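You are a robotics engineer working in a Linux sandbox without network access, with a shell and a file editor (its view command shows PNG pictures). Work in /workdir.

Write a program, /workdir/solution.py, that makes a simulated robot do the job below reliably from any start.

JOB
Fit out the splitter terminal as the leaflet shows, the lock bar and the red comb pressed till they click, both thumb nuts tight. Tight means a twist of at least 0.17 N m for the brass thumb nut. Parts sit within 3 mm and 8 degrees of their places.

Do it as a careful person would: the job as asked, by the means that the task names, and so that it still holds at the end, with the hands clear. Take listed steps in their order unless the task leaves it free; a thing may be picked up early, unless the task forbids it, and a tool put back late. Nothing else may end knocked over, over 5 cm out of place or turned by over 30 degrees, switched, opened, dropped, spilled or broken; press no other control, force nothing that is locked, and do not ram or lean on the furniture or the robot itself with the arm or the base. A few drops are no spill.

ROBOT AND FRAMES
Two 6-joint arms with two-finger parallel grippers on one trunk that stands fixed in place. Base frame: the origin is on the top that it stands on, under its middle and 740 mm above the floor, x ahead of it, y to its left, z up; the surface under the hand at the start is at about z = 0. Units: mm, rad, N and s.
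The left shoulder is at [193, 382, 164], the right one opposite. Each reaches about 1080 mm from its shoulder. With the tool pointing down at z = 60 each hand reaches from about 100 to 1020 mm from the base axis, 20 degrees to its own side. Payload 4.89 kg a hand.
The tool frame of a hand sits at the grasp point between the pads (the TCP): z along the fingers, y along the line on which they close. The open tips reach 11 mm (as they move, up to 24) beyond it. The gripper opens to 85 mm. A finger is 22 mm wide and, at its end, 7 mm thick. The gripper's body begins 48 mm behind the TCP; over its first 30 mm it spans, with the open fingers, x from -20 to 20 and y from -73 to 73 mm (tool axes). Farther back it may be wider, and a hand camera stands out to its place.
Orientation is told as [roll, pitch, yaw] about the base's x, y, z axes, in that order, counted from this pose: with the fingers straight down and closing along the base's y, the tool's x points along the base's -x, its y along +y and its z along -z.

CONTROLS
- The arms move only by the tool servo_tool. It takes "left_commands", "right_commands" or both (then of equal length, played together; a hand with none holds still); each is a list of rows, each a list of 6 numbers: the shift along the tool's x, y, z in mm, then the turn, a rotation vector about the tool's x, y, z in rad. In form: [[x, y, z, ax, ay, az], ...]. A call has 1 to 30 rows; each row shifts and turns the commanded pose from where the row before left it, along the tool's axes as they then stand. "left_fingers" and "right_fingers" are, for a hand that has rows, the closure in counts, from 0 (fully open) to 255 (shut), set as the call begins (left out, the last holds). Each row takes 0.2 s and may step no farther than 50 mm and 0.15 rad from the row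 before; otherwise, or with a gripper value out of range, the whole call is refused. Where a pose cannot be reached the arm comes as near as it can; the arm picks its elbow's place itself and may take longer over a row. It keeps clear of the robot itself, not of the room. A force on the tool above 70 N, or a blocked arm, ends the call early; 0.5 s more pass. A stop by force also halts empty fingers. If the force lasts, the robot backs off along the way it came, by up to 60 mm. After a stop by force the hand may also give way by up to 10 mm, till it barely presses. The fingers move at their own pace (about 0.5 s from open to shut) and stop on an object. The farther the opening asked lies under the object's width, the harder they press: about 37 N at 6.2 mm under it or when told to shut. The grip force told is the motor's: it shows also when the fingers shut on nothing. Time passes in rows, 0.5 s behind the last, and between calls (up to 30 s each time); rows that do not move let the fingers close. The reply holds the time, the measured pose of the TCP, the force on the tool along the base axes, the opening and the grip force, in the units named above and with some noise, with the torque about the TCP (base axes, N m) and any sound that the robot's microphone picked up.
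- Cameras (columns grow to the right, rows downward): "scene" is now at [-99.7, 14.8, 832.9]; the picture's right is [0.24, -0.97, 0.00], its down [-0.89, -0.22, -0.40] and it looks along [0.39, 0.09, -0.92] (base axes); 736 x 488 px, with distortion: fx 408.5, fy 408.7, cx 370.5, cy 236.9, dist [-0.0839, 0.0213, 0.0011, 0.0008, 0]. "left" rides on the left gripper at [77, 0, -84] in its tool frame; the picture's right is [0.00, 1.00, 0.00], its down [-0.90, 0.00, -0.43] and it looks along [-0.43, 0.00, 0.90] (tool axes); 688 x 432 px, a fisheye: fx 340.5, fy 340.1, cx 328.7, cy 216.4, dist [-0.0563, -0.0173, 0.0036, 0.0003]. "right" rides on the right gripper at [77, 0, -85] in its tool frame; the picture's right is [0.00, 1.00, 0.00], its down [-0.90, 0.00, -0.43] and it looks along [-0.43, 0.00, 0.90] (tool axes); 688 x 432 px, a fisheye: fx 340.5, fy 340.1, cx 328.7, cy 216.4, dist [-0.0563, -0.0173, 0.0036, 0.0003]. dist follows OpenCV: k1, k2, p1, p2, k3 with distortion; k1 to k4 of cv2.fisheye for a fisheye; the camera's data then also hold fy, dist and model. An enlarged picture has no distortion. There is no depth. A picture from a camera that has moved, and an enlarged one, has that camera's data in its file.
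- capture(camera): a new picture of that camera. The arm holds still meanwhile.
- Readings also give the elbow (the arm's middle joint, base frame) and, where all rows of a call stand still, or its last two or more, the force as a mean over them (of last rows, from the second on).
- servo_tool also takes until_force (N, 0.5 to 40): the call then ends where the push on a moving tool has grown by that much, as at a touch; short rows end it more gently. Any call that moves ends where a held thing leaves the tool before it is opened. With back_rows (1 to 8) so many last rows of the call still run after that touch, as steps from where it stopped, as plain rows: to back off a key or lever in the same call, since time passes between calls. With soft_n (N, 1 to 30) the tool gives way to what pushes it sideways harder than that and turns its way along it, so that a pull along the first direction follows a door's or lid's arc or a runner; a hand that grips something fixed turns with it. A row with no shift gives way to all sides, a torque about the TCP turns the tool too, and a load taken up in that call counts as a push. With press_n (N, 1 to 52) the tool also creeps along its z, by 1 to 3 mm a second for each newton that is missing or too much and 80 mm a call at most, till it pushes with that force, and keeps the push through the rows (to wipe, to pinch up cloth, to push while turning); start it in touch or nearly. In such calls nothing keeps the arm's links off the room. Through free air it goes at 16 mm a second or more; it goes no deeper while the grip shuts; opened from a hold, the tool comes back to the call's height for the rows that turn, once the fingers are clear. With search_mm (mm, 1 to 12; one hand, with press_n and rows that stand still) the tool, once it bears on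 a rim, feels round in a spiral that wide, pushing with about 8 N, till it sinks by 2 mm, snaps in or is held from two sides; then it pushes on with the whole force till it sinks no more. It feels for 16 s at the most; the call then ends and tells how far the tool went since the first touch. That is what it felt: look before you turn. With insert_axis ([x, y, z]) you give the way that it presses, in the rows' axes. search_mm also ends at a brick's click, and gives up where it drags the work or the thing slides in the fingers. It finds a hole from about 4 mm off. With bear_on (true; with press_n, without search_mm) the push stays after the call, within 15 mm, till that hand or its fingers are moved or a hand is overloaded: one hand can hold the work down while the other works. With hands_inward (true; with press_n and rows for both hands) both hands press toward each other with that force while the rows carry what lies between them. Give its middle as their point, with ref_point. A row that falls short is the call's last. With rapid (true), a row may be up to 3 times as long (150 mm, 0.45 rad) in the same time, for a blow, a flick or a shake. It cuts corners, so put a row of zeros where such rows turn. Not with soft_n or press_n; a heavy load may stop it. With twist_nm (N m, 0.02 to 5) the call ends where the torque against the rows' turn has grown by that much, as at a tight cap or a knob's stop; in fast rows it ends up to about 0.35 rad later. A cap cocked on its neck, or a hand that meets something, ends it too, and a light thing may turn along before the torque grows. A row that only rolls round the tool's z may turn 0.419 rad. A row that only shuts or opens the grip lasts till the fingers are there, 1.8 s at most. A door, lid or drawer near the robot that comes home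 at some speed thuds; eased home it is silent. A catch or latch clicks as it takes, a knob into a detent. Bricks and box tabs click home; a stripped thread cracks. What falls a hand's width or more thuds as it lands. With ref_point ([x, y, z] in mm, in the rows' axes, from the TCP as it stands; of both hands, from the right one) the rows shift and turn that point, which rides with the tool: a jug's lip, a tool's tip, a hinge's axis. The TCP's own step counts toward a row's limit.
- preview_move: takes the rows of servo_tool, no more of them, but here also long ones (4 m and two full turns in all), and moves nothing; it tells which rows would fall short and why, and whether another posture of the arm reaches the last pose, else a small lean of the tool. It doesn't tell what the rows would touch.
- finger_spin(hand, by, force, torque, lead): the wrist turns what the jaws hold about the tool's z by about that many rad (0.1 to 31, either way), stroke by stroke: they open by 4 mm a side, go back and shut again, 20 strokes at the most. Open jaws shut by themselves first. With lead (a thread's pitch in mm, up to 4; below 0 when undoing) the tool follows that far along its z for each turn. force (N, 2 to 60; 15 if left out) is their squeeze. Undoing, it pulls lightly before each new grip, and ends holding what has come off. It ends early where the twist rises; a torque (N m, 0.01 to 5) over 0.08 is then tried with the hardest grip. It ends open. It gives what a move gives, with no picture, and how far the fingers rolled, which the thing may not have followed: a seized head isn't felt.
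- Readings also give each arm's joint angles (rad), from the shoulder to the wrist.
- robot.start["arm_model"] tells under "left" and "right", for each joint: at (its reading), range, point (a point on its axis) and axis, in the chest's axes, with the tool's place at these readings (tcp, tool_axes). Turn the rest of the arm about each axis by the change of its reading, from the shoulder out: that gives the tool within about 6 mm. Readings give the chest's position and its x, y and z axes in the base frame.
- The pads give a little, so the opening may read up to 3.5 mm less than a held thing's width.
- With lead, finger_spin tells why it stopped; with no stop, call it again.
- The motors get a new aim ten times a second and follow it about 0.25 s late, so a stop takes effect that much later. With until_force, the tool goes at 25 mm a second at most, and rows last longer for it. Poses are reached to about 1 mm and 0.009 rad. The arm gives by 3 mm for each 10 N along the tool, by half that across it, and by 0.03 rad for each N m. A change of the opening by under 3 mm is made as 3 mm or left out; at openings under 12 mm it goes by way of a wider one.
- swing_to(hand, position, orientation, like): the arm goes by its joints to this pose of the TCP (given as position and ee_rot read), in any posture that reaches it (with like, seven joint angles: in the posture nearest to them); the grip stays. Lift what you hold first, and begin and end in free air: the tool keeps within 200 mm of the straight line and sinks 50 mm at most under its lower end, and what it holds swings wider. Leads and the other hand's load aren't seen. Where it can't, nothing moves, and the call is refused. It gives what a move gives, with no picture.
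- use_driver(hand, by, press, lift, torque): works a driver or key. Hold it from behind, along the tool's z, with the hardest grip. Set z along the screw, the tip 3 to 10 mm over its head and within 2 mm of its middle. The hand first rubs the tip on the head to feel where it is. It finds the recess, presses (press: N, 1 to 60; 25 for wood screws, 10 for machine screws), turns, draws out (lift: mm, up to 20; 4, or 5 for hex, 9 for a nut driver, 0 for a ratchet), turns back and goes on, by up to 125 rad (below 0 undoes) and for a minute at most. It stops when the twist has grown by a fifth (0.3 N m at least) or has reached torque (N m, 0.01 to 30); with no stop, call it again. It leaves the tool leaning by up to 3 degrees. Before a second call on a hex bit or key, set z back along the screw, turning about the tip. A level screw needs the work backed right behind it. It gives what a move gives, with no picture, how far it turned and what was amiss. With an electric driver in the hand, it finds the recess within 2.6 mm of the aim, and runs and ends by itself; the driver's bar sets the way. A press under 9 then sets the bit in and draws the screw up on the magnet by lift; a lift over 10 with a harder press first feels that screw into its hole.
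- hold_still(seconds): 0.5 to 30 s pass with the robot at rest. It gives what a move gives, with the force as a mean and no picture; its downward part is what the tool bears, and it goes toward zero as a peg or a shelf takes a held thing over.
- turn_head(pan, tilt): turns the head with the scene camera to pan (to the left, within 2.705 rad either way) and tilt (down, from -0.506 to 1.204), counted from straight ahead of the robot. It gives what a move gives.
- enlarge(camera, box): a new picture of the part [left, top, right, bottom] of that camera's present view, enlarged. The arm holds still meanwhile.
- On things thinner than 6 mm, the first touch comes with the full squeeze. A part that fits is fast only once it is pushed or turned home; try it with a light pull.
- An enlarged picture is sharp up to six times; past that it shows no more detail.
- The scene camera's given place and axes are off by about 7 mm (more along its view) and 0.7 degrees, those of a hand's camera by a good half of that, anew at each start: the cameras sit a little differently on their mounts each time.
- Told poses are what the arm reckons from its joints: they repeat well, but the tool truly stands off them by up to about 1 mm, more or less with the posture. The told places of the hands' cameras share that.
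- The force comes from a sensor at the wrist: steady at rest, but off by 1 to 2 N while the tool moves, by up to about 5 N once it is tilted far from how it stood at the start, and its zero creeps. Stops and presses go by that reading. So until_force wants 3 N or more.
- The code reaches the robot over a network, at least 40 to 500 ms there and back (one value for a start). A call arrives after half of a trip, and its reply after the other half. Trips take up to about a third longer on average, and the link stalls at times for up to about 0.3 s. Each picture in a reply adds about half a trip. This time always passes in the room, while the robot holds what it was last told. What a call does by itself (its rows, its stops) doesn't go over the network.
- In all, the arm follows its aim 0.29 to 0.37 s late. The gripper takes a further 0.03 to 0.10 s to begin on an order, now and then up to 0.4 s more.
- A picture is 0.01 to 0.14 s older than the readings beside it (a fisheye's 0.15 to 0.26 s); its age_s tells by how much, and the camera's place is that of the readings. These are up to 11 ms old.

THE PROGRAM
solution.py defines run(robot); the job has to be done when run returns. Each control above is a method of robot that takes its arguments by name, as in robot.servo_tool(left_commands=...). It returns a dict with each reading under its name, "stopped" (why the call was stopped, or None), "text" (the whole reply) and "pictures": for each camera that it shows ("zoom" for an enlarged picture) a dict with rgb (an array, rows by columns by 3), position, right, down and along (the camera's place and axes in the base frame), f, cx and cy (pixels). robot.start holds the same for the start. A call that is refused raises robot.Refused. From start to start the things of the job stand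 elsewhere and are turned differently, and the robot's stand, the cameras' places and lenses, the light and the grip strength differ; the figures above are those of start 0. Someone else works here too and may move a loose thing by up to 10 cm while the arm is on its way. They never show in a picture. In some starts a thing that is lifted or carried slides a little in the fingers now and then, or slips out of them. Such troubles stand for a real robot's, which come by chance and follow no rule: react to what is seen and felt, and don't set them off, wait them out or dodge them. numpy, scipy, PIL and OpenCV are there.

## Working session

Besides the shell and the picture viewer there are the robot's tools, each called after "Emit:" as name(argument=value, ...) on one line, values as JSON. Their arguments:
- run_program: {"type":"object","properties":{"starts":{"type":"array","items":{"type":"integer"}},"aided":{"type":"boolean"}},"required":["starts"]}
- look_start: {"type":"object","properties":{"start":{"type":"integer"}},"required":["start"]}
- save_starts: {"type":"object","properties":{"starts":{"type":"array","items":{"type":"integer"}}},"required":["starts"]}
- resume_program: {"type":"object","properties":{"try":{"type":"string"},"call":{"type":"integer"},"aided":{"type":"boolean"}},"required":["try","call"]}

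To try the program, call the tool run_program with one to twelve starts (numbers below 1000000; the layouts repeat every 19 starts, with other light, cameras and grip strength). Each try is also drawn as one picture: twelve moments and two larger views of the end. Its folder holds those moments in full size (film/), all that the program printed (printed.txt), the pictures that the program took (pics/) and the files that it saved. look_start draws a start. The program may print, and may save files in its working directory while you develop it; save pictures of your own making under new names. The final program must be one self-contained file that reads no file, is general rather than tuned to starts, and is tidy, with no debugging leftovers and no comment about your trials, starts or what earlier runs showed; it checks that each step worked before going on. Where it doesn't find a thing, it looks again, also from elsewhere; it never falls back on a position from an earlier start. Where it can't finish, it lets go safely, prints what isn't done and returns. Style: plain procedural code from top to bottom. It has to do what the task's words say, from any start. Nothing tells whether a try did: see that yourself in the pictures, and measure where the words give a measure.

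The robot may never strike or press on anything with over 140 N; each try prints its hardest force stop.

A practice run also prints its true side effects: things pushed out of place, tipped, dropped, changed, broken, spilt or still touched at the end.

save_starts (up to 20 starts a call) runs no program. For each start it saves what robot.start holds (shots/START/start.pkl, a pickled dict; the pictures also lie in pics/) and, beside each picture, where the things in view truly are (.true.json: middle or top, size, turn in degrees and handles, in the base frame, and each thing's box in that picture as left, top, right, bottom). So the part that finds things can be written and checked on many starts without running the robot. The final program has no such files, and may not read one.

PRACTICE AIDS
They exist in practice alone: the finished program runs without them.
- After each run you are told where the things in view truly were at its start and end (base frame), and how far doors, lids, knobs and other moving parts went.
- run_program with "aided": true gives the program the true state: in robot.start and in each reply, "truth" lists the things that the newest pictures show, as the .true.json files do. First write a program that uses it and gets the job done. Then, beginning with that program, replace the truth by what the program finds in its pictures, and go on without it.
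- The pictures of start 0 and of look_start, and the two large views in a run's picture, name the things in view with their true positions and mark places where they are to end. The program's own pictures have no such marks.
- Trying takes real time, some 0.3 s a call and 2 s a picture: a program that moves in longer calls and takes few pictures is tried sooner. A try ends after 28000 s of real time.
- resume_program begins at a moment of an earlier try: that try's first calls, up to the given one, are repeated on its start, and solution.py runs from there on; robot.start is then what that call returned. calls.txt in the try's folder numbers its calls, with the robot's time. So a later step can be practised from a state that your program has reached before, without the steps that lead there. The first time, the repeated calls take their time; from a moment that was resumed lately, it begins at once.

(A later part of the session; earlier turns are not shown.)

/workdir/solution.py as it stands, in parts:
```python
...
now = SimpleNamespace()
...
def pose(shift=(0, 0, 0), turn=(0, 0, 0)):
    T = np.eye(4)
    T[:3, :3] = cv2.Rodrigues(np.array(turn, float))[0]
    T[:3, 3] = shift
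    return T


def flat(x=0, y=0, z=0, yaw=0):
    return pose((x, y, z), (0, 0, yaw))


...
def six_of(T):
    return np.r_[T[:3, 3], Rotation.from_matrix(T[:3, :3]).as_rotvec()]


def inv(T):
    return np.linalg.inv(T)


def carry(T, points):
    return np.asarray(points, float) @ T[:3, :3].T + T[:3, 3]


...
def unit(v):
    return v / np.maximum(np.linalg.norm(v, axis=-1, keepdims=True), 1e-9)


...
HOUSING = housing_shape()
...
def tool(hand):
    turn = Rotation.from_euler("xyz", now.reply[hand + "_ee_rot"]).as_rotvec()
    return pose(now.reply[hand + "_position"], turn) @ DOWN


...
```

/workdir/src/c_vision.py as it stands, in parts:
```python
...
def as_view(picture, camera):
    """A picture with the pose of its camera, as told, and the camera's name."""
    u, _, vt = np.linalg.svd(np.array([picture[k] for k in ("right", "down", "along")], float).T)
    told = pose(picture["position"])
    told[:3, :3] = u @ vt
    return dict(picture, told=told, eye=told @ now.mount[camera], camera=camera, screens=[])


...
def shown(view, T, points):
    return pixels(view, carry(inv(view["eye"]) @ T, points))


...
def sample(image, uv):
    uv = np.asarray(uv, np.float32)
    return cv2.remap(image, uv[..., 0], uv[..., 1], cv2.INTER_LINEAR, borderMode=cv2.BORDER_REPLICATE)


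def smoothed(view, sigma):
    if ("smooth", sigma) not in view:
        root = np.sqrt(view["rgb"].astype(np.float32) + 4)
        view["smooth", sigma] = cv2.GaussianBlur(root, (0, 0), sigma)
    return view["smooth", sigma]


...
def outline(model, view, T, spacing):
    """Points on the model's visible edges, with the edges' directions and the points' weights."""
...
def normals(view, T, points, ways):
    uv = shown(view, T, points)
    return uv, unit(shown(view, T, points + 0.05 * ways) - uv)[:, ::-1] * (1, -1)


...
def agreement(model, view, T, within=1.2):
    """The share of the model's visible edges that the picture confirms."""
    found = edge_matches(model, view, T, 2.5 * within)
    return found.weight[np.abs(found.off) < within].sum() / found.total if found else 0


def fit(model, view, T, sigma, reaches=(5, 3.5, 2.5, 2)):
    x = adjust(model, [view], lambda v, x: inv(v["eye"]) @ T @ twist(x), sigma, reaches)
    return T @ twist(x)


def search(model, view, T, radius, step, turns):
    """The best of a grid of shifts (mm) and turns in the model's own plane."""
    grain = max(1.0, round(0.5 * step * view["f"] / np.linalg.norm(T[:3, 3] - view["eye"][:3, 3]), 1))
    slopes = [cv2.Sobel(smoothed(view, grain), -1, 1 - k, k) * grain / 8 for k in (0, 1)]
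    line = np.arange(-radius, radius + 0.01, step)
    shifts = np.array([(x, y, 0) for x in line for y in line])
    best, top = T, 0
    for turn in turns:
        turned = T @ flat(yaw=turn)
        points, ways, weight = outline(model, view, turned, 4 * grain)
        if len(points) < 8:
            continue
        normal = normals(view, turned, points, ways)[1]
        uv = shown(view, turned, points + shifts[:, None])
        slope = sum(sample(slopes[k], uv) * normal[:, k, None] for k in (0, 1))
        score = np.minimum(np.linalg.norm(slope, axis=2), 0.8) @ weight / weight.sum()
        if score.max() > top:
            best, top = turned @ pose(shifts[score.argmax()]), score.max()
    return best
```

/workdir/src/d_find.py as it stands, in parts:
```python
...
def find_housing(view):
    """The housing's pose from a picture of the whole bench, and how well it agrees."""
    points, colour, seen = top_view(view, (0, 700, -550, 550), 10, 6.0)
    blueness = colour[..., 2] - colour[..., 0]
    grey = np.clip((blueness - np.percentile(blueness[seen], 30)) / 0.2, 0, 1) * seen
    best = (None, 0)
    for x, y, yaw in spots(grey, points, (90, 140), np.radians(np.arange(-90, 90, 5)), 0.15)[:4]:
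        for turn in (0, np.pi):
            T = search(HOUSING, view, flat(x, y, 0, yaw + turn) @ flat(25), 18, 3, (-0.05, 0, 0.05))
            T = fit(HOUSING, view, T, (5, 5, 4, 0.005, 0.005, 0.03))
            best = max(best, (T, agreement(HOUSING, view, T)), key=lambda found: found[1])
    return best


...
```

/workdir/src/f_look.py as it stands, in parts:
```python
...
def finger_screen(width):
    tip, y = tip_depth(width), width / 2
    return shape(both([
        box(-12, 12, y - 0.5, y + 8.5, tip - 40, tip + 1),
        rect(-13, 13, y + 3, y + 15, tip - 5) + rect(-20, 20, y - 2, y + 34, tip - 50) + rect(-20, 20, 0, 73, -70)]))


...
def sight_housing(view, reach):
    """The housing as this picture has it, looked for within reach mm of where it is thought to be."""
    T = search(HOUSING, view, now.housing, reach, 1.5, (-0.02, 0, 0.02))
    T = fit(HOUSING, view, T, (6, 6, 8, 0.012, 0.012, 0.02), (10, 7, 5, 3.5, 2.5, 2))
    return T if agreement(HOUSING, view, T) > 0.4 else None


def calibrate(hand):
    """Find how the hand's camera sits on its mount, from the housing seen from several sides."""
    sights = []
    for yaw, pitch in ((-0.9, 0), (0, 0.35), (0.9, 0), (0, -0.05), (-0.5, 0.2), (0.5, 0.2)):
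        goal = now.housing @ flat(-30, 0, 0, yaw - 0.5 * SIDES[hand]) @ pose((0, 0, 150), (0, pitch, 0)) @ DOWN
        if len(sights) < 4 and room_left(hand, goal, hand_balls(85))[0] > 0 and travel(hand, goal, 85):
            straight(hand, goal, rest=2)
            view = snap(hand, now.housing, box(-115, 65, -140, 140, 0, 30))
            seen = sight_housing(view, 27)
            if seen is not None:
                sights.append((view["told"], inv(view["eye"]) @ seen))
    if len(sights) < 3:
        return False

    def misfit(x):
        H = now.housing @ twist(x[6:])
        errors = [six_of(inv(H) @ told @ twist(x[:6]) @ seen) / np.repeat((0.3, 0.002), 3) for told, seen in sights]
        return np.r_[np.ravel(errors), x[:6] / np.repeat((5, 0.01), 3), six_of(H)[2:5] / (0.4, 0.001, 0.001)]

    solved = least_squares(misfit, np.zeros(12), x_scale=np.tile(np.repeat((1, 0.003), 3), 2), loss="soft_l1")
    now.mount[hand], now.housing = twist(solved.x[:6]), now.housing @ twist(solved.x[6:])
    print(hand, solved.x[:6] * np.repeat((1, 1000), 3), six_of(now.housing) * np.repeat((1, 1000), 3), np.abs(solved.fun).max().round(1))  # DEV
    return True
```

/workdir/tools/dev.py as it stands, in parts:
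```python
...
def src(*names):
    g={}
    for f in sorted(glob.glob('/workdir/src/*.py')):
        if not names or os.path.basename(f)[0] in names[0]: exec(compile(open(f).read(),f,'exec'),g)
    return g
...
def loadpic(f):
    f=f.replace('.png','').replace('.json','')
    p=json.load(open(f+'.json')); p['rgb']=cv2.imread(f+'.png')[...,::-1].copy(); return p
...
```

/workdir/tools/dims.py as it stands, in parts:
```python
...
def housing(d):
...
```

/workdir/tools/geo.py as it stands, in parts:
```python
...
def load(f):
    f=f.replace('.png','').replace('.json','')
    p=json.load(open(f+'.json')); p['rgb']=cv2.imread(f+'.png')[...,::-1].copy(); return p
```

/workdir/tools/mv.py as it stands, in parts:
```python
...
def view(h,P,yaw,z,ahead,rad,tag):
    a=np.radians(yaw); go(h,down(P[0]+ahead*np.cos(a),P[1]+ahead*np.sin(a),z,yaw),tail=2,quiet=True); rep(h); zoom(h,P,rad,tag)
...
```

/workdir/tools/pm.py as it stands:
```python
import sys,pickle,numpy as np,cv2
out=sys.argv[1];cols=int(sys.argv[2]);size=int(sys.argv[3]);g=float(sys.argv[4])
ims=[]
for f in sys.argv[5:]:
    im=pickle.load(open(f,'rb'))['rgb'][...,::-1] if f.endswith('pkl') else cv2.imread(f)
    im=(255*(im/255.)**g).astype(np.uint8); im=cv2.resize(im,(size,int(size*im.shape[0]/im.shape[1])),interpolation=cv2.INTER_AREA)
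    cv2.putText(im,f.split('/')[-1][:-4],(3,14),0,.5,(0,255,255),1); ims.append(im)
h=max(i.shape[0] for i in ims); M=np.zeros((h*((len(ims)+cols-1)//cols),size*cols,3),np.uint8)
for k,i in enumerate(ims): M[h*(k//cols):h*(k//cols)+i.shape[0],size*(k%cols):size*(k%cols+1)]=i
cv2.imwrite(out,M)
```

View /workdir/v/a.png

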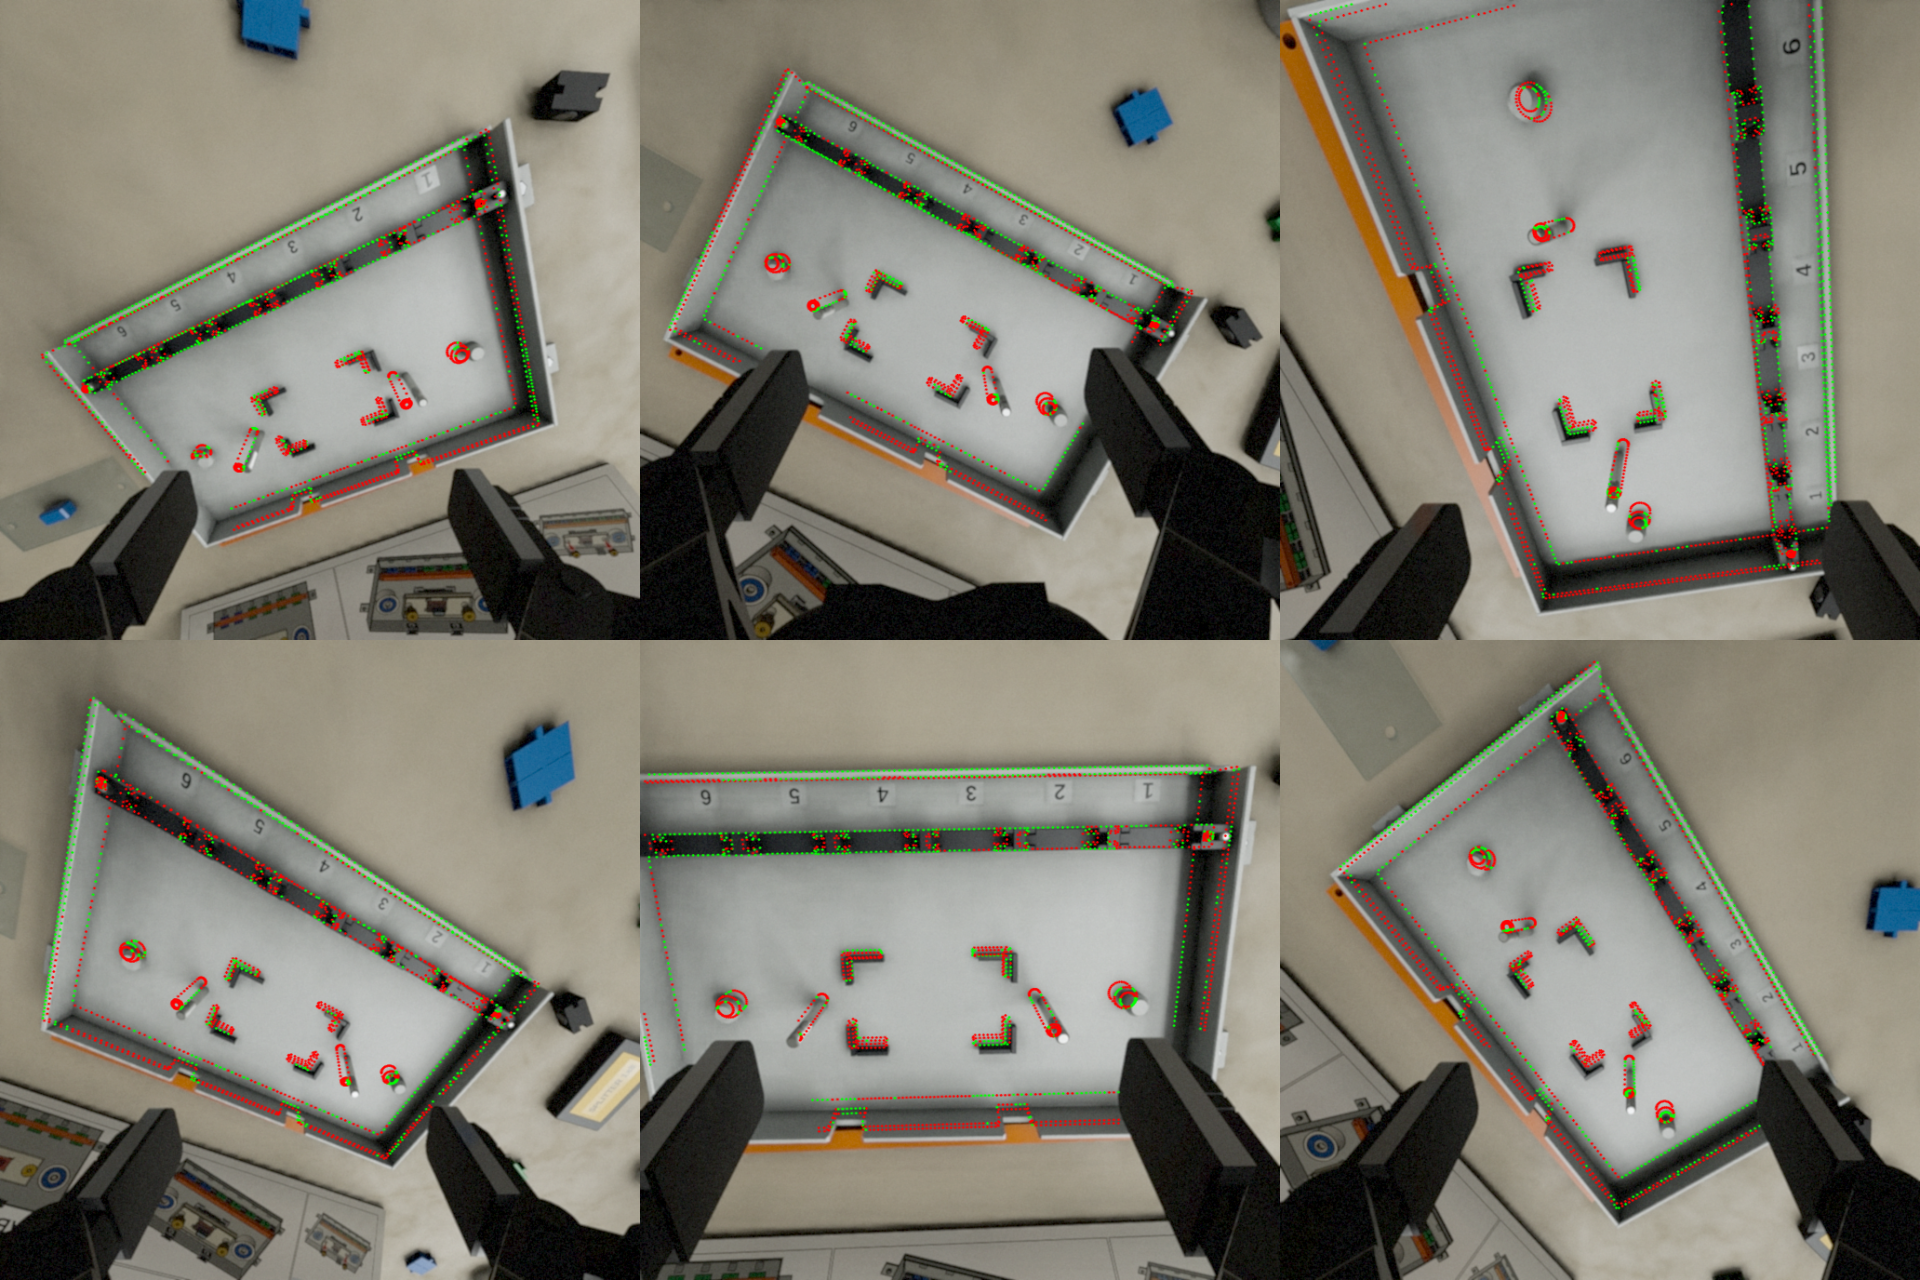

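```bash
cd /workdir; python - <<'E'
s=open('src/c_vision.py').read()
s=s[:s.index('def search(')]+'''def search(model, view, starts, radius, step):
    """The best of these poses, each tried on a grid of level shifts (mm)."""
    grain = max(1.0, round(0.5 * step * view["f"] / np.linalg.norm(starts[0][:3, 3] - view["eye"][:3, 3]), 1))
    slopes = [cv2.Sobel(smoothed(view, grain), -1, 1 - k, k) * grain / 8 for k in (0, 1)]
    line = np.arange(-radius, radius + 0.01, step)
    shifts = np.array([(x, y, 0) for x in line for y in line])
    best, top = starts[0], 0
    for T in starts:
        points, ways, weight = outline(model, view, T, 4 * grain)
        if len(points) < 8:
            continue
        normal = normals(view, T, points, ways)[1]
        uv = shown(view, np.eye(4), carry(T, points) + shifts[:, None])
        slope = sum(sample(slopes[k], uv) * normal[:, k, None] for k in (0, 1))
        score = np.minimum(np.linalg.norm(slope, axis=2), 0.8) @ weight / weight.sum()
        if score.max() > top:
            best, top = pose(shifts[score.argmax()]) @ T, score.max()
    return best
'''
open('src/c_vision.py','w').write(s)
s=open('src/d_find.py').read()
s=s.replace("T = search(HOUSING, view, flat(x, y, 0, yaw + turn) @ flat(25), 18, 3, (-0.05, 0, 0.05))","T = search(HOUSING, view, [flat(x, y, 0, yaw + turn + a) @ flat(25) for a in (-0.05, 0, 0.05)], 18, 3)")
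open('src/d_find.py','w').write(s)
s=open('src/f_look.py').read()
s=s.replace('''    T = search(HOUSING, view, now.housing, reach, 1.5, (-0.02, 0, 0.02))
    T = fit(HOUSING, view, T, (6, 6, 8, 0.012, 0.012, 0.02), (10, 7, 5, 3.5, 2.5, 2))
    return T if agreement(HOUSING, view, T) > 0.4 else None
''','''    toward = unit(view["eye"][:3, 3] - now.housing[:3, 3])
    T = search(HOUSING, view, [pose(d * toward) @ now.housing for d in range(-18, 19, 6)], reach, 3)
    T = search(HOUSING, view, [pose(d * toward) @ T @ flat(yaw=a) for d in (-3, 0, 3) for a in (-0.02, 0, 0.02)], 3, 1)
    T = fit(HOUSING, view, T, (6, 6, 8, 0.015, 0.015, 0.02), (10, 7, 7, 5, 3.5, 2.5, 2))
    return T if agreement(HOUSING, view, T) > 0.5 else None
''').replace("sight_housing(view, 27)","sight_housing(view, 36)")
open('src/f_look.py','w').write(s)
E
cat > /tmp/t1.py <<'E'
import sys;sys.path.insert(0,'tools')
from dev import *
G=src('abcdef');globals().update(G)
now.mount={c:np.eye(4) for c in('left','right','scene')}
HL=pickle.load(open('meas/HL.pk','rb'));ims=[]
S=pickle.load(open(f'shots/18/start.pkl','rb'));now.reply=S;ot=inv(tool('right'))@as_view(S['pictures']['right'],'right')['told']
for n in (8,12,16,20,24,28):
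    v=as_view(loadpic(f'runs/012_start18/pics/{n:03d}_zoom'),'right');v['screens']=[(finger_screen(85),v['told']@inv(ot))]
    t=time.time();now.housing=HL[18][0];T=sight_housing(v,36)
    if T is None: print('none');continue
    print(v['f'],six_of(T),agreement(HOUSING,v,T),time.time()-t)
E
python /tmp/t1.py; cat src/*.py exp.py > solution.py
```

```text
353.6 [ 329.12 -124.9    10.3    -0.01   -0.01    0.  ] 0.730754705149069 1.670217752456665
389.3 [ 336.08 -127.29   12.05   -0.     -0.01    0.  ] 0.6753159546102531 1.359330654144287
497.7 [ 339.2  -127.83   10.25    0.01   -0.01    0.  ] 0.7423856125562913 1.469482183456421
344.3 [ 333.26 -129.24   10.11   -0.     -0.01    0.  ] 0.7050718545456726 1.3753175735473633
502.5 [ 332.31 -127.19   11.37   -0.01   -0.01    0.  ] 0.7315526197902253 1.3720624446868896
393.9 [ 337.66 -127.57   11.46    0.     -0.01    0.  ] 0.6932562716421238 1.245408058166504
```

Emit:
run_program(starts=[1,2,3,5,7,9,11,13])

```text
start 1: the program ran to its end; ended at 97 s after 47 calls; force stops 0; side effects: none; picture: runs/013_start1/film.png
truly, at the start (base frame, mm): black splitter block middle [373.0, 363.0, 7.0], turned -141.0 degrees; green duplex adapter middle [430.0, 235.0, 5.0], turned 157.0 degrees; green duplex adapter middle [154.0, 191.0, 5.0], turned 54.0 degrees; green duplex adapter middle [230.0, 217.0, 5.0], turned -124.0 degrees; green duplex adapter middle [269.0, 145.0, 5.0], turned -68.0 degrees; blue duplex adapter middle [182.0, -35.0, 5.0], turned -100.0 degrees; blue duplex adapter middle [558.0, 362.0, 5.0], turned 164.0 degrees; routing drum middle [342.0, 181.0, 10.0], turned 130.0 degrees; cable grommet middle [114.0, 274.0, 8.0], turned 146.0 degrees; tray spacer middle [404.0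, -447.0, 9.0], turned -135.0 degrees; routing drum middle [184.0, 80.0, 10.0], turned 29.0 degrees; cable grommet middle [249.0, 302.0, 8.0], turned 48.0 degrees; tray spacer middle [358.0, -503.0, 9.0], turned -58.0 degrees; cream splice cassette middle [100.0, -181.0, 6.0], turned -6.0 degrees; clear cassette cover middle [296.0, -390.0, 8.0], turned -83.0 degrees; orange lock bar middle [454.0, -41.0, 5.0], turned -79.0 degrees
truly, at the end (base frame, mm): black splitter block middle [373.0, 363.0, 7.0], turned -141.0 degrees; green duplex adapter middle [430.0, 235.0, 5.0], turned 157.0 degrees; green duplex adapter middle [154.0, 191.0, 5.0], turned 54.0 degrees; green duplex adapter middle [230.0, 217.0, 5.0], turned -124.0 degrees; green duplex adapter middle [269.0, 145.0, 5.0], turned -68.0 degrees; blue duplex adapter middle [182.0, -35.0, 5.0], turned -100.0 degrees; blue duplex adapter middle [558.0, 362.0, 5.0], turned 164.0 degrees; routing drum middle [342.0, 181.0, 10.0], turned 130.0 degrees; cable grommet middle [114.0, 274.0, 8.0], turned 146.0 degrees; tray spacer middle [404.0, -447.0, 9.0], turned -135.0 degrees; routing drum middle [184.0, 80.0, 10.0], turned 29.0 degrees; cable grommet middle [249.0, 302.0, 8.0], turned 48.0 degrees; tray spacer middle [358.0, -503.0, 9.0], turned -58.0 degrees; cream splice cassette middle [100.0, -181.0, 6.0], turned -6.0 degrees; clear cassette cover middle [296.0, -390.0, 8.0], turned -83.0 degrees; orange lock bar middle [454.0, -41.0, 5.0], turned -79.0 degrees
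right [ 0.11  1.12  0.74 -2.19 -1.74  1.69] [ 334.56 -121.92    0.24    0.45    0.3     0.6 ] 1.3
left [-0.55 -1.86 -7.91 -4.16  1.45 -1.6 ] [ 334.18 -120.07    0.04    0.08    0.53   -0.57] 1.6
True True True True
True
True
scene [ 2.42  7.14 -8.36 -1.99 -5.48 -6.93]

start 2: the program ran to its end; ended at 91 s after 49 calls; force stops 0; side effects: none; picture: runs/013_start2/film.png
truly, at the start (base frame, mm): black splitter block middle [579.0, 356.0, 7.0], turned 178.0 degrees; green duplex adapter middle [101.0, 15.0, 5.0], turned -67.0 degrees; green duplex adapter middle [289.0, 264.0, 5.0], turned 114.0 degrees; green duplex adapter middle [346.0, 272.0, 5.0], turned 82.0 degrees; green duplex adapter middle [349.0, 191.0, 5.0], turned 121.0 degrees; blue duplex adapter middle [153.0, 258.0, 5.0], turned -66.0 degrees; blue duplex adapter middle [234.0, 344.0, 5.0], turned -72.0 degrees; routing drum middle [454.0, 322.0, 10.0], turned 79.0 degrees; cable grommet middle [476.0, 242.0, 8.0], turned -154.0 degrees; tray spacer middle [273.0, -337.0, 9.0], turned 150.0 degrees; routing drum middle [132.0, 147.0, 10.0], turned 152.0 degrees; cable grommet middle [362.0, 390.0, 8.0], turned 29.0 degrees; tray spacer middle [243.0, -451.0, 9.0], turned -70.0 degrees; cream splice cassette middle [191.0, -324.0, 6.0], turned -68.0 degrees; clear cassette cover middle [341.0, -281.0, 8.0], turned -87.0 degrees; orange lock bar middle [458.0, 74.0, 5.0], turned 99.0 degrees
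truly, at the end (base frame, mm): black splitter block middle [579.0, 356.0, 7.0], turned 178.0 degrees; green duplex adapter middle [101.0, 15.0, 5.0], turned -67.0 degrees; green duplex adapter middle [289.0, 264.0, 5.0], turned 114.0 degrees; green duplex adapter middle [346.0, 272.0, 5.0], turned 82.0 degrees; green duplex adapter middle [349.0, 191.0, 5.0], turned 121.0 degrees; blue duplex adapter middle [153.0, 258.0, 5.0], turned -66.0 degrees; blue duplex adapter middle [234.0, 344.0, 5.0], turned -72.0 degrees; routing drum middle [454.0, 322.0, 10.0], turned 79.0 degrees; cable grommet middle [476.0, 242.0, 8.0], turned -154.0 degrees; tray spacer middle [273.0, -337.0, 9.0], turned 150.0 degrees; routing drum middle [132.0, 147.0, 10.0], turned 152.0 degrees; cable grommet middle [362.0, 390.0, 8.0], turned 29.0 degrees; tray spacer middle [243.0, -451.0, 9.0], turned -70.0 degrees; cream splice cassette middle [191.0, -324.0, 6.0], turned -68.0 degrees; clear cassette cover middle [341.0, -281.0, 8.0], turned -87.0 degrees; orange lock bar middle [458.0, 74.0, 5.0], turned 99.0 degrees
right [-2.19 -1.92  4.82  1.77  0.95 -2.12] [336.26 -21.81   0.31   0.24   0.14  -0.83] 1.3
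left [ 0.99  4.81  3.75 -0.61  0.15  0.06] [335.1  -20.21   0.02   0.38  -0.01  -0.87] 1.0
True True True True
True
True
scene [-5.32 -6.69 -2.8   4.35  7.15  8.2 ]

start 3: the program ran to its end; ended at 83 s after 49 calls; force stops 0; side effects: none; picture: runs/013_start3/film.png
truly, at the start (base frame, mm): black splitter block middle [463.0, 370.0, 7.0], turned -97.0 degrees; green duplex adapter middle [242.0, 105.0, 5.0], turned -166.0 degrees; green duplex adapter middle [251.0, 299.0, 5.0], turned -99.0 degrees; green duplex adapter middle [281.0, 362.0, 5.0], turned 163.0 degrees; green duplex adapter middle [90.0, -39.0, 5.0], turned -46.0 degrees; blue duplex adapter middle [62.0, 127.0, 5.0], turned 12.0 degrees; blue duplex adapter middle [563.0, 237.0, 5.0], turned 152.0 degrees; routing drum middle [329.0, 212.0, 10.0], turned 112.0 degrees; cable grommet middle [358.0, 148.0, 8.0], turned 52.0 degrees; tray spacer middle [438.0, -203.0, 9.0], turned -131.0 degrees; routing drum middle [455.0, 244.0, 10.0], turned 6.0 degrees; cable grommet middle [373.0, 358.0, 8.0], turned -83.0 degrees; tray spacer middle [212.0, -595.0, 9.0], turned 178.0 degrees; cream splice cassette middle [119.0, -196.0, 6.0], turned -38.0 degrees; clear cassette cover middle [399.0, -452.0, 8.0], turned 58.0 degrees; orange lock bar middle [444.0, 11.0, 5.0], turned -87.0 degrees
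truly, at the end (base frame, mm): black splitter block middle [463.0, 370.0, 7.0], turned -97.0 degrees; green duplex adapter middle [242.0, 105.0, 5.0], turned -166.0 degrees; green duplex adapter middle [251.0, 299.0, 5.0], turned -99.0 degrees; green duplex adapter middle [281.0, 362.0, 5.0], turned 163.0 degrees; green duplex adapter middle [90.0, -39.0, 5.0], turned -46.0 degrees; blue duplex adapter middle [62.0, 127.0, 5.0], turned 12.0 degrees; blue duplex adapter middle [563.0, 237.0, 5.0], turned 152.0 degrees; routing drum middle [329.0, 212.0, 10.0], turned 112.0 degrees; cable grommet middle [358.0, 148.0, 8.0], turned 52.0 degrees; tray spacer middle [438.0, -203.0, 9.0], turned -131.0 degrees; routing drum middle [455.0, 244.0, 10.0], turned 6.0 degrees; cable grommet middle [373.0, 358.0, 8.0], turned -83.0 degrees; tray spacer middle [212.0, -595.0, 9.0], turned 178.0 degrees; cream splice cassette middle [119.0, -196.0, 6.0], turned -38.0 degrees; clear cassette cover middle [399.0, -452.0, 8.0], turned 58.0 degrees; orange lock bar middle [444.0, 11.0, 5.0], turned -87.0 degrees
right [-0.62 -0.13  4.72 -4.39 -7.08 -4.57] [336.55 -70.01   0.33   0.66   0.6    0.33] 1.9
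left [ 0.92 -1.3   0.1   0.69 -7.23  1.31] [334.73 -70.36   0.04   0.16   0.49   3.92] 0.9
True True True True
True
True
scene [  3.56   2.79   1.85  14.49 -12.99  -4.1 ]

start 5: the program ran to its end; ended at 76 s after 49 calls; force stops 0; side effects: none; picture: runs/013_start5/film.png
truly, at the start (base frame, mm): black splitter block middle [562.0, 263.0, 7.0], turned 173.0 degrees; green duplex adapter middle [105.0, 255.0, 5.0], turned -140.0 degrees; green duplex adapter middle [200.0, 142.0, 5.0], turned -23.0 degrees; green duplex adapter middle [198.0, 226.0, 5.0], turned -24.0 degrees; green duplex adapter middle [548.0, 370.0, 5.0], turned -114.0 degrees; blue duplex adapter middle [319.0, 396.0, 5.0], turned 65.0 degrees; blue duplex adapter middle [281.0, 222.0, 5.0], turned 90.0 degrees; routing drum middle [357.0, 293.0, 10.0], turned -176.0 degrees; cable grommet middle [236.0, 418.0, 8.0], turned 161.0 degrees; tray spacer middle [362.0, -461.0, 9.0], turned 166.0 degrees; routing drum middle [405.0, 380.0, 10.0], turned -14.0 degrees; cable grommet middle [233.0, 316.0, 8.0], turned 125.0 degrees; tray spacer middle [166.0, -131.0, 9.0], turned -73.0 degrees; cream splice cassette middle [37.0, -239.0, 6.0], turned 138.0 degrees; clear cassette cover middle [370.0, -178.0, 8.0], turned -6.0 degrees; orange lock bar middle [456.0, 18.0, 5.0], turned -91.0 degrees
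truly, at the end (base frame, mm): black splitter block middle [562.0, 263.0, 7.0], turned 173.0 degrees; green duplex adapter middle [105.0, 255.0, 5.0], turned -140.0 degrees; green duplex adapter middle [200.0, 142.0, 5.0], turned -23.0 degrees; green duplex adapter middle [198.0, 226.0, 5.0], turned -24.0 degrees; green duplex adapter middle [548.0, 370.0, 5.0], turned -114.0 degrees; blue duplex adapter middle [319.0, 396.0, 5.0], turned 65.0 degrees; blue duplex adapter middle [281.0, 222.0, 5.0], turned 90.0 degrees; routing drum middle [357.0, 293.0, 10.0], turned -176.0 degrees; cable grommet middle [236.0, 418.0, 8.0], turned 161.0 degrees; tray spacer middle [362.0, -461.0, 9.0], turned 166.0 degrees; routing drum middle [405.0, 380.0, 10.0], turned -14.0 degrees; cable grommet middle [233.0, 316.0, 8.0], turned 125.0 degrees; tray spacer middle [166.0, -131.0, 9.0], turned -73.0 degrees; cream splice cassette middle [37.0, -239.0, 6.0], turned 138.0 degrees; clear cassette cover middle [370.0, -178.0, 8.0], turned -6.0 degrees; orange lock bar middle [456.0, 18.0, 5.0], turned -91.0 degrees
right [ 2.76 -0.77  7.92 -3.06  2.93 -2.23] [336.53  29.31   0.26   0.27   0.06   0.16] 1.6
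left [-1.36  2.19 -5.5  -8.76 -2.5  -4.25] [334.31  29.73   0.15   0.07   0.74   1.78] 1.1
True True True True
True
True
scene [-0.49  8.3  -0.19  2.    3.61  3.14]

start 7: the program ran to its end; ended at 81 s after 49 calls; force stops 0; side effects: none; picture: runs/013_start7/film.png
truly, at the start (base frame, mm): black splitter block middle [526.0, 377.0, 7.0], turned -109.0 degrees; green duplex adapter middle [107.0, 151.0, 5.0], turned -32.0 degrees; green duplex adapter middle [367.0, 195.0, 5.0], turned -110.0 degrees; green duplex adapter middle [148.0, 318.0, 5.0], turned 36.0 degrees; blue duplex adapter middle [177.0, 9.0, 5.0], turned 94.0 degrees; blue duplex adapter middle [424.0, 508.0, 5.0], turned 9.0 degrees; routing drum middle [254.0, 508.0, 10.0], turned -18.0 degrees; cable grommet middle [461.0, 251.0, 8.0], turned 7.0 degrees; tray spacer middle [227.0, -234.0, 9.0], turned 104.0 degrees; routing drum middle [353.0, 306.0, 10.0], turned -34.0 degrees; cable grommet middle [353.0, 426.0, 8.0], turned -100.0 degrees; tray spacer middle [209.0, -305.0, 9.0], turned 30.0 degrees; cream splice cassette middle [334.0, -258.0, 6.0], turned -152.0 degrees; clear cassette cover middle [477.0, -513.0, 8.0], turned -92.0 degrees; orange lock bar middle [451.0, 9.0, 5.0], turned 102.0 degrees; brass thumb nut middle [350.0, -362.0, 9.0], turned 160.0 degrees
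truly, at the end (base frame, mm): black splitter block middle [526.0, 377.0, 7.0], turned -109.0 degrees; green duplex adapter middle [107.0, 151.0, 5.0], turned -32.0 degrees; green duplex adapter middle [367.0, 195.0, 5.0], turned -110.0 degrees; green duplex adapter middle [52.0, 283.0, 5.0], turned 114.0 degrees; green duplex adapter middle [148.0, 318.0, 5.0], turned 36.0 degrees; blue duplex adapter middle [177.0, 9.0, 5.0], turned 94.0 degrees; blue duplex adapter middle [424.0, 508.0, 5.0], turned 9.0 degrees; routing drum middle [254.0, 508.0, 10.0], turned -18.0 degrees; cable grommet middle [461.0, 251.0, 8.0], turned 7.0 degrees; tray spacer middle [227.0, -234.0, 9.0], turned 104.0 degrees; routing drum middle [353.0, 306.0, 10.0], turned -34.0 degrees; cable grommet middle [353.0, 426.0, 8.0], turned -100.0 degrees; tray spacer middle [209.0, -305.0, 9.0], turned 30.0 degrees; cream splice cassette middle [334.0, -258.0, 6.0], turned -152.0 degrees; clear cassette cover middle [477.0, -513.0, 8.0], turned -92.0 degrees; orange lock bar middle [451.0, 9.0, 5.0], turned 102.0 degrees
right [ -1.07  -0.12 -11.17   4.93  -6.79   3.24] [337.11 -20.6    0.19   0.41  -0.5    0.94] 2.2
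left [ 3.97  0.4   5.87  1.6  -0.66 -1.16] [335.33 -20.79   0.13   0.01  -0.75   0.17] 1.2
True True True True
True
True
scene [ 1.3  16.55 10.4   7.43  2.05  2.21]

start 9: the program ran to its end; ended at 80 s after 47 calls; force stops 0; side effects: none; picture: runs/013_start9/film.png
truly, at the start (base frame, mm): black splitter block middle [428.0, 298.0, 7.0], turned -167.0 degrees; green duplex adapter middle [188.0, 28.0, 5.0], turned 81.0 degrees; green duplex adapter middle [503.0, 215.0, 5.0], turned -177.0 degrees; green duplex adapter middle [108.0, 106.0, 5.0], turned 14.0 degrees; green duplex adapter middle [190.0, 275.0, 5.0], turned -118.0 degrees; blue duplex adapter middle [302.0, 218.0, 5.0], turned -65.0 degrees; blue duplex adapter middle [322.0, 369.0, 5.0], turned 4.0 degrees; routing drum middle [79.0, 229.0, 10.0], turned 11.0 degrees; cable grommet middle [435.0, 205.0, 8.0], turned -6.0 degrees; tray spacer middle [580.0, -390.0, 9.0], turned -66.0 degrees; routing drum middle [328.0, 114.0, 10.0], turned -14.0 degrees; cable grommet middle [206.0, 113.0, 8.0], turned 127.0 degrees; tray spacer middle [136.0, -257.0, 9.0], turned -78.0 degrees; cream splice cassette middle [130.0, -122.0, 6.0], turned -121.0 degrees; clear cassette cover middle [358.0, -390.0, 8.0], turned 150.0 degrees; orange lock bar middle [447.0, -103.0, 5.0], turned -87.0 degrees
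truly, at the end (base frame, mm): black splitter block middle [428.0, 298.0, 7.0], turned -167.0 degrees; green duplex adapter middle [188.0, 28.0, 5.0], turned 81.0 degrees; green duplex adapter middle [503.0, 215.0, 5.0], turned -177.0 degrees; green duplex adapter middle [108.0, 106.0, 5.0], turned 14.0 degrees; green duplex adapter middle [190.0, 275.0, 5.0], turned -118.0 degrees; blue duplex adapter middle [302.0, 218.0, 5.0], turned -65.0 degrees; blue duplex adapter middle [322.0, 369.0, 5.0], turned 4.0 degrees; routing drum middle [79.0, 229.0, 10.0], turned 11.0 degrees; cable grommet middle [435.0, 205.0, 8.0], turned -6.0 degrees; tray spacer middle [580.0, -390.0, 9.0], turned -66.0 degrees; routing drum middle [328.0, 114.0, 10.0], turned -14.0 degrees; cable grommet middle [206.0, 113.0, 8.0], turned 127.0 degrees; tray spacer middle [136.0, -257.0, 9.0], turned -78.0 degrees; cream splice cassette middle [130.0, -122.0, 6.0], turned -121.0 degrees; clear cassette cover middle [358.0, -390.0, 8.0], turned 150.0 degrees; orange lock bar middle [447.0, -103.0, 5.0], turned -87.0 degrees
right [ 3.05 -1.67 -1.63 -2.12  1.29  0.22] [ 336.4  -121.88    0.24   -0.      0.69    0.76] 1.5
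left [-6.68  3.69 -2.2  -1.45 -4.48  1.76] [ 334.68 -120.76    0.15   -0.57    0.4     1.55] 1.3
True True True True
True
True
scene [ 1.05 11.38  0.04  9.55  4.7   0.22]

start 11: the program ran to its end; ended at 94 s after 49 calls; force stops 0; side effects: none; picture: runs/013_start11/film.png
truly, at the start (base frame, mm): black splitter block middle [439.0, 132.0, 7.0], turned -21.0 degrees; green duplex adapter middle [186.0, 112.0, 5.0], turned -151.0 degrees; green duplex adapter middle [261.0, 278.0, 5.0], turned -8.0 degrees; green duplex adapter middle [206.0, 257.0, 5.0], turned -168.0 degrees; green duplex adapter middle [419.0, 282.0, 5.0], turned -121.0 degrees; blue duplex adapter middle [142.0, 277.0, 5.0], turned 97.0 degrees; blue duplex adapter middle [259.0, 140.0, 5.0], turned -161.0 degrees; routing drum middle [505.0, 222.0, 10.0], turned 148.0 degrees; cable grommet middle [332.0, 370.0, 8.0], turned 58.0 degrees; tray spacer middle [128.0, -81.0, 9.0], turned -168.0 degrees; routing drum middle [109.0, 50.0, 10.0], turned -17.0 degrees; cable grommet middle [323.0, 118.0, 8.0], turned 72.0 degrees; tray spacer middle [186.0, -211.0, 9.0], turned 73.0 degrees; cream splice cassette middle [308.0, -335.0, 6.0], turned 156.0 degrees; clear cassette cover middle [276.0, -517.0, 8.0], turned 7.0 degrees; orange lock bar middle [444.0, -113.0, 5.0], turned -84.0 degrees
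truly, at the end (base frame, mm): black splitter block middle [439.0, 132.0, 7.0], turned -21.0 degrees; green duplex adapter middle [186.0, 112.0, 5.0], turned -151.0 degrees; green duplex adapter middle [261.0, 278.0, 5.0], turned -8.0 degrees; green duplex adapter middle [206.0, 257.0, 5.0], turned -168.0 degrees; green duplex adapter middle [419.0, 282.0, 5.0], turned -121.0 degrees; blue duplex adapter middle [142.0, 277.0, 5.0], turned 97.0 degrees; blue duplex adapter middle [259.0, 140.0, 5.0], turned -161.0 degrees; routing drum middle [505.0, 222.0, 10.0], turned 148.0 degrees; cable grommet middle [332.0, 370.0, 8.0], turned 58.0 degrees; tray spacer middle [128.0, -81.0, 9.0], turned -168.0 degrees; routing drum middle [109.0, 50.0, 10.0], turned -17.0 degrees; cable grommet middle [323.0, 118.0, 8.0], turned 72.0 degrees; tray spacer middle [186.0, -211.0, 9.0], turned 73.0 degrees; cream splice cassette middle [308.0, -335.0, 6.0], turned 156.0 degrees; clear cassette cover middle [276.0, -517.0, 8.0], turned 7.0 degrees; orange lock bar middle [444.0, -113.0, 5.0], turned -84.0 degrees
right [ 4.12 -4.81  2.67 -3.37 -1.91 -9.51] [332.73 -69.56   0.3    0.31   0.74  -2.9 ] 1.5
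left [-0.33  2.71 -7.01 -0.49 -3.55 -8.64] [334.7  -69.91   0.1   -0.17   0.37  -0.66] 1.4
True True True True
True
True
scene [11.01 -1.   -4.22  8.48  6.55  1.82]

start 13: the program ran to its end; ended at 79 s after 47 calls; force stops 0; side effects: none; picture: runs/013_start13/film.png
truly, at the start (base frame, mm): black splitter block middle [189.0, 323.0, 7.0], turned 93.0 degrees; green duplex adapter middle [388.0, 107.0, 5.0], turned 7.0 degrees; green duplex adapter middle [242.0, 100.0, 5.0], turned -138.0 degrees; green duplex adapter middle [457.0, 392.0, 5.0], turned -88.0 degrees; green duplex adapter middle [233.0, 209.0, 5.0], turned -66.0 degrees; blue duplex adapter middle [161.0, -109.0, 5.0], turned -157.0 degrees; blue duplex adapter middle [85.0, 72.0, 5.0], turned -36.0 degrees; routing drum middle [589.0, 190.0, 10.0], turned 122.0 degrees; cable grommet middle [301.0, 151.0, 8.0], turned -166.0 degrees; tray spacer middle [472.0, -513.0, 9.0], turned -49.0 degrees; routing drum middle [144.0, -26.0, 10.0], turned -149.0 degrees; cable grommet middle [162.0, 105.0, 8.0], turned 159.0 degrees; tray spacer middle [319.0, -655.0, 9.0], turned 4.0 degrees; cream splice cassette middle [241.0, -510.0, 6.0], turned 169.0 degrees; clear cassette cover middle [434.0, -441.0, 8.0], turned -13.0 degrees; orange lock bar middle [454.0, -121.0, 5.0], turned -101.0 degrees
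truly, at the end (base frame, mm): black splitter block middle [189.0, 323.0, 7.0], turned 93.0 degrees; green duplex adapter middle [388.0, 107.0, 5.0], turned 7.0 degrees; green duplex adapter middle [242.0, 100.0, 5.0], turned -138.0 degrees; green duplex adapter middle [457.0, 392.0, 5.0], turned -88.0 degrees; green duplex adapter middle [233.0, 209.0, 5.0], turned -66.0 degrees; blue duplex adapter middle [161.0, -109.0, 5.0], turned -157.0 degrees; blue duplex adapter middle [85.0, 72.0, 5.0], turned -36.0 degrees; routing drum middle [589.0, 190.0, 10.0], turned 122.0 degrees; cable grommet middle [301.0, 151.0, 8.0], turned -166.0 degrees; tray spacer middle [472.0, -513.0, 9.0], turned -49.0 degrees; routing drum middle [144.0, -26.0, 10.0], turned -149.0 degrees; cable grommet middle [162.0, 105.0, 8.0], turned 159.0 degrees; tray spacer middle [319.0, -655.0, 9.0], turned 4.0 degrees; cream splice cassette middle [241.0, -510.0, 6.0], turned 169.0 degrees; clear cassette cover middle [434.0, -441.0, 8.0], turned -13.0 degrees; orange lock bar middle [454.0, -121.0, 5.0], turned -101.0 degrees
right [ 0.73 -3.32 -0.36 -3.14  0.74 -8.06] [ 337.12 -121.48    0.32    0.01   -0.4     0.02] 2.2
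left [ 0.47  3.68 -0.64 -5.04  1.05 -0.6 ] [ 334.95 -120.68   -0.01   -0.16   -0.07   -0.74] 0.7
True True True True
True
True
scene [ 3.75 13.32 -7.72 11.6  -8.75  1.69]
```

```bash
cd /workdir; rm -f v/*; python tools/pm.py v/a.png 3 640 0.8 runs/013_start7/{tile5,tile4,tile3,tile2,tile1,tile0,mid,left0,left1}.pkl
```

```text
(no output)
```

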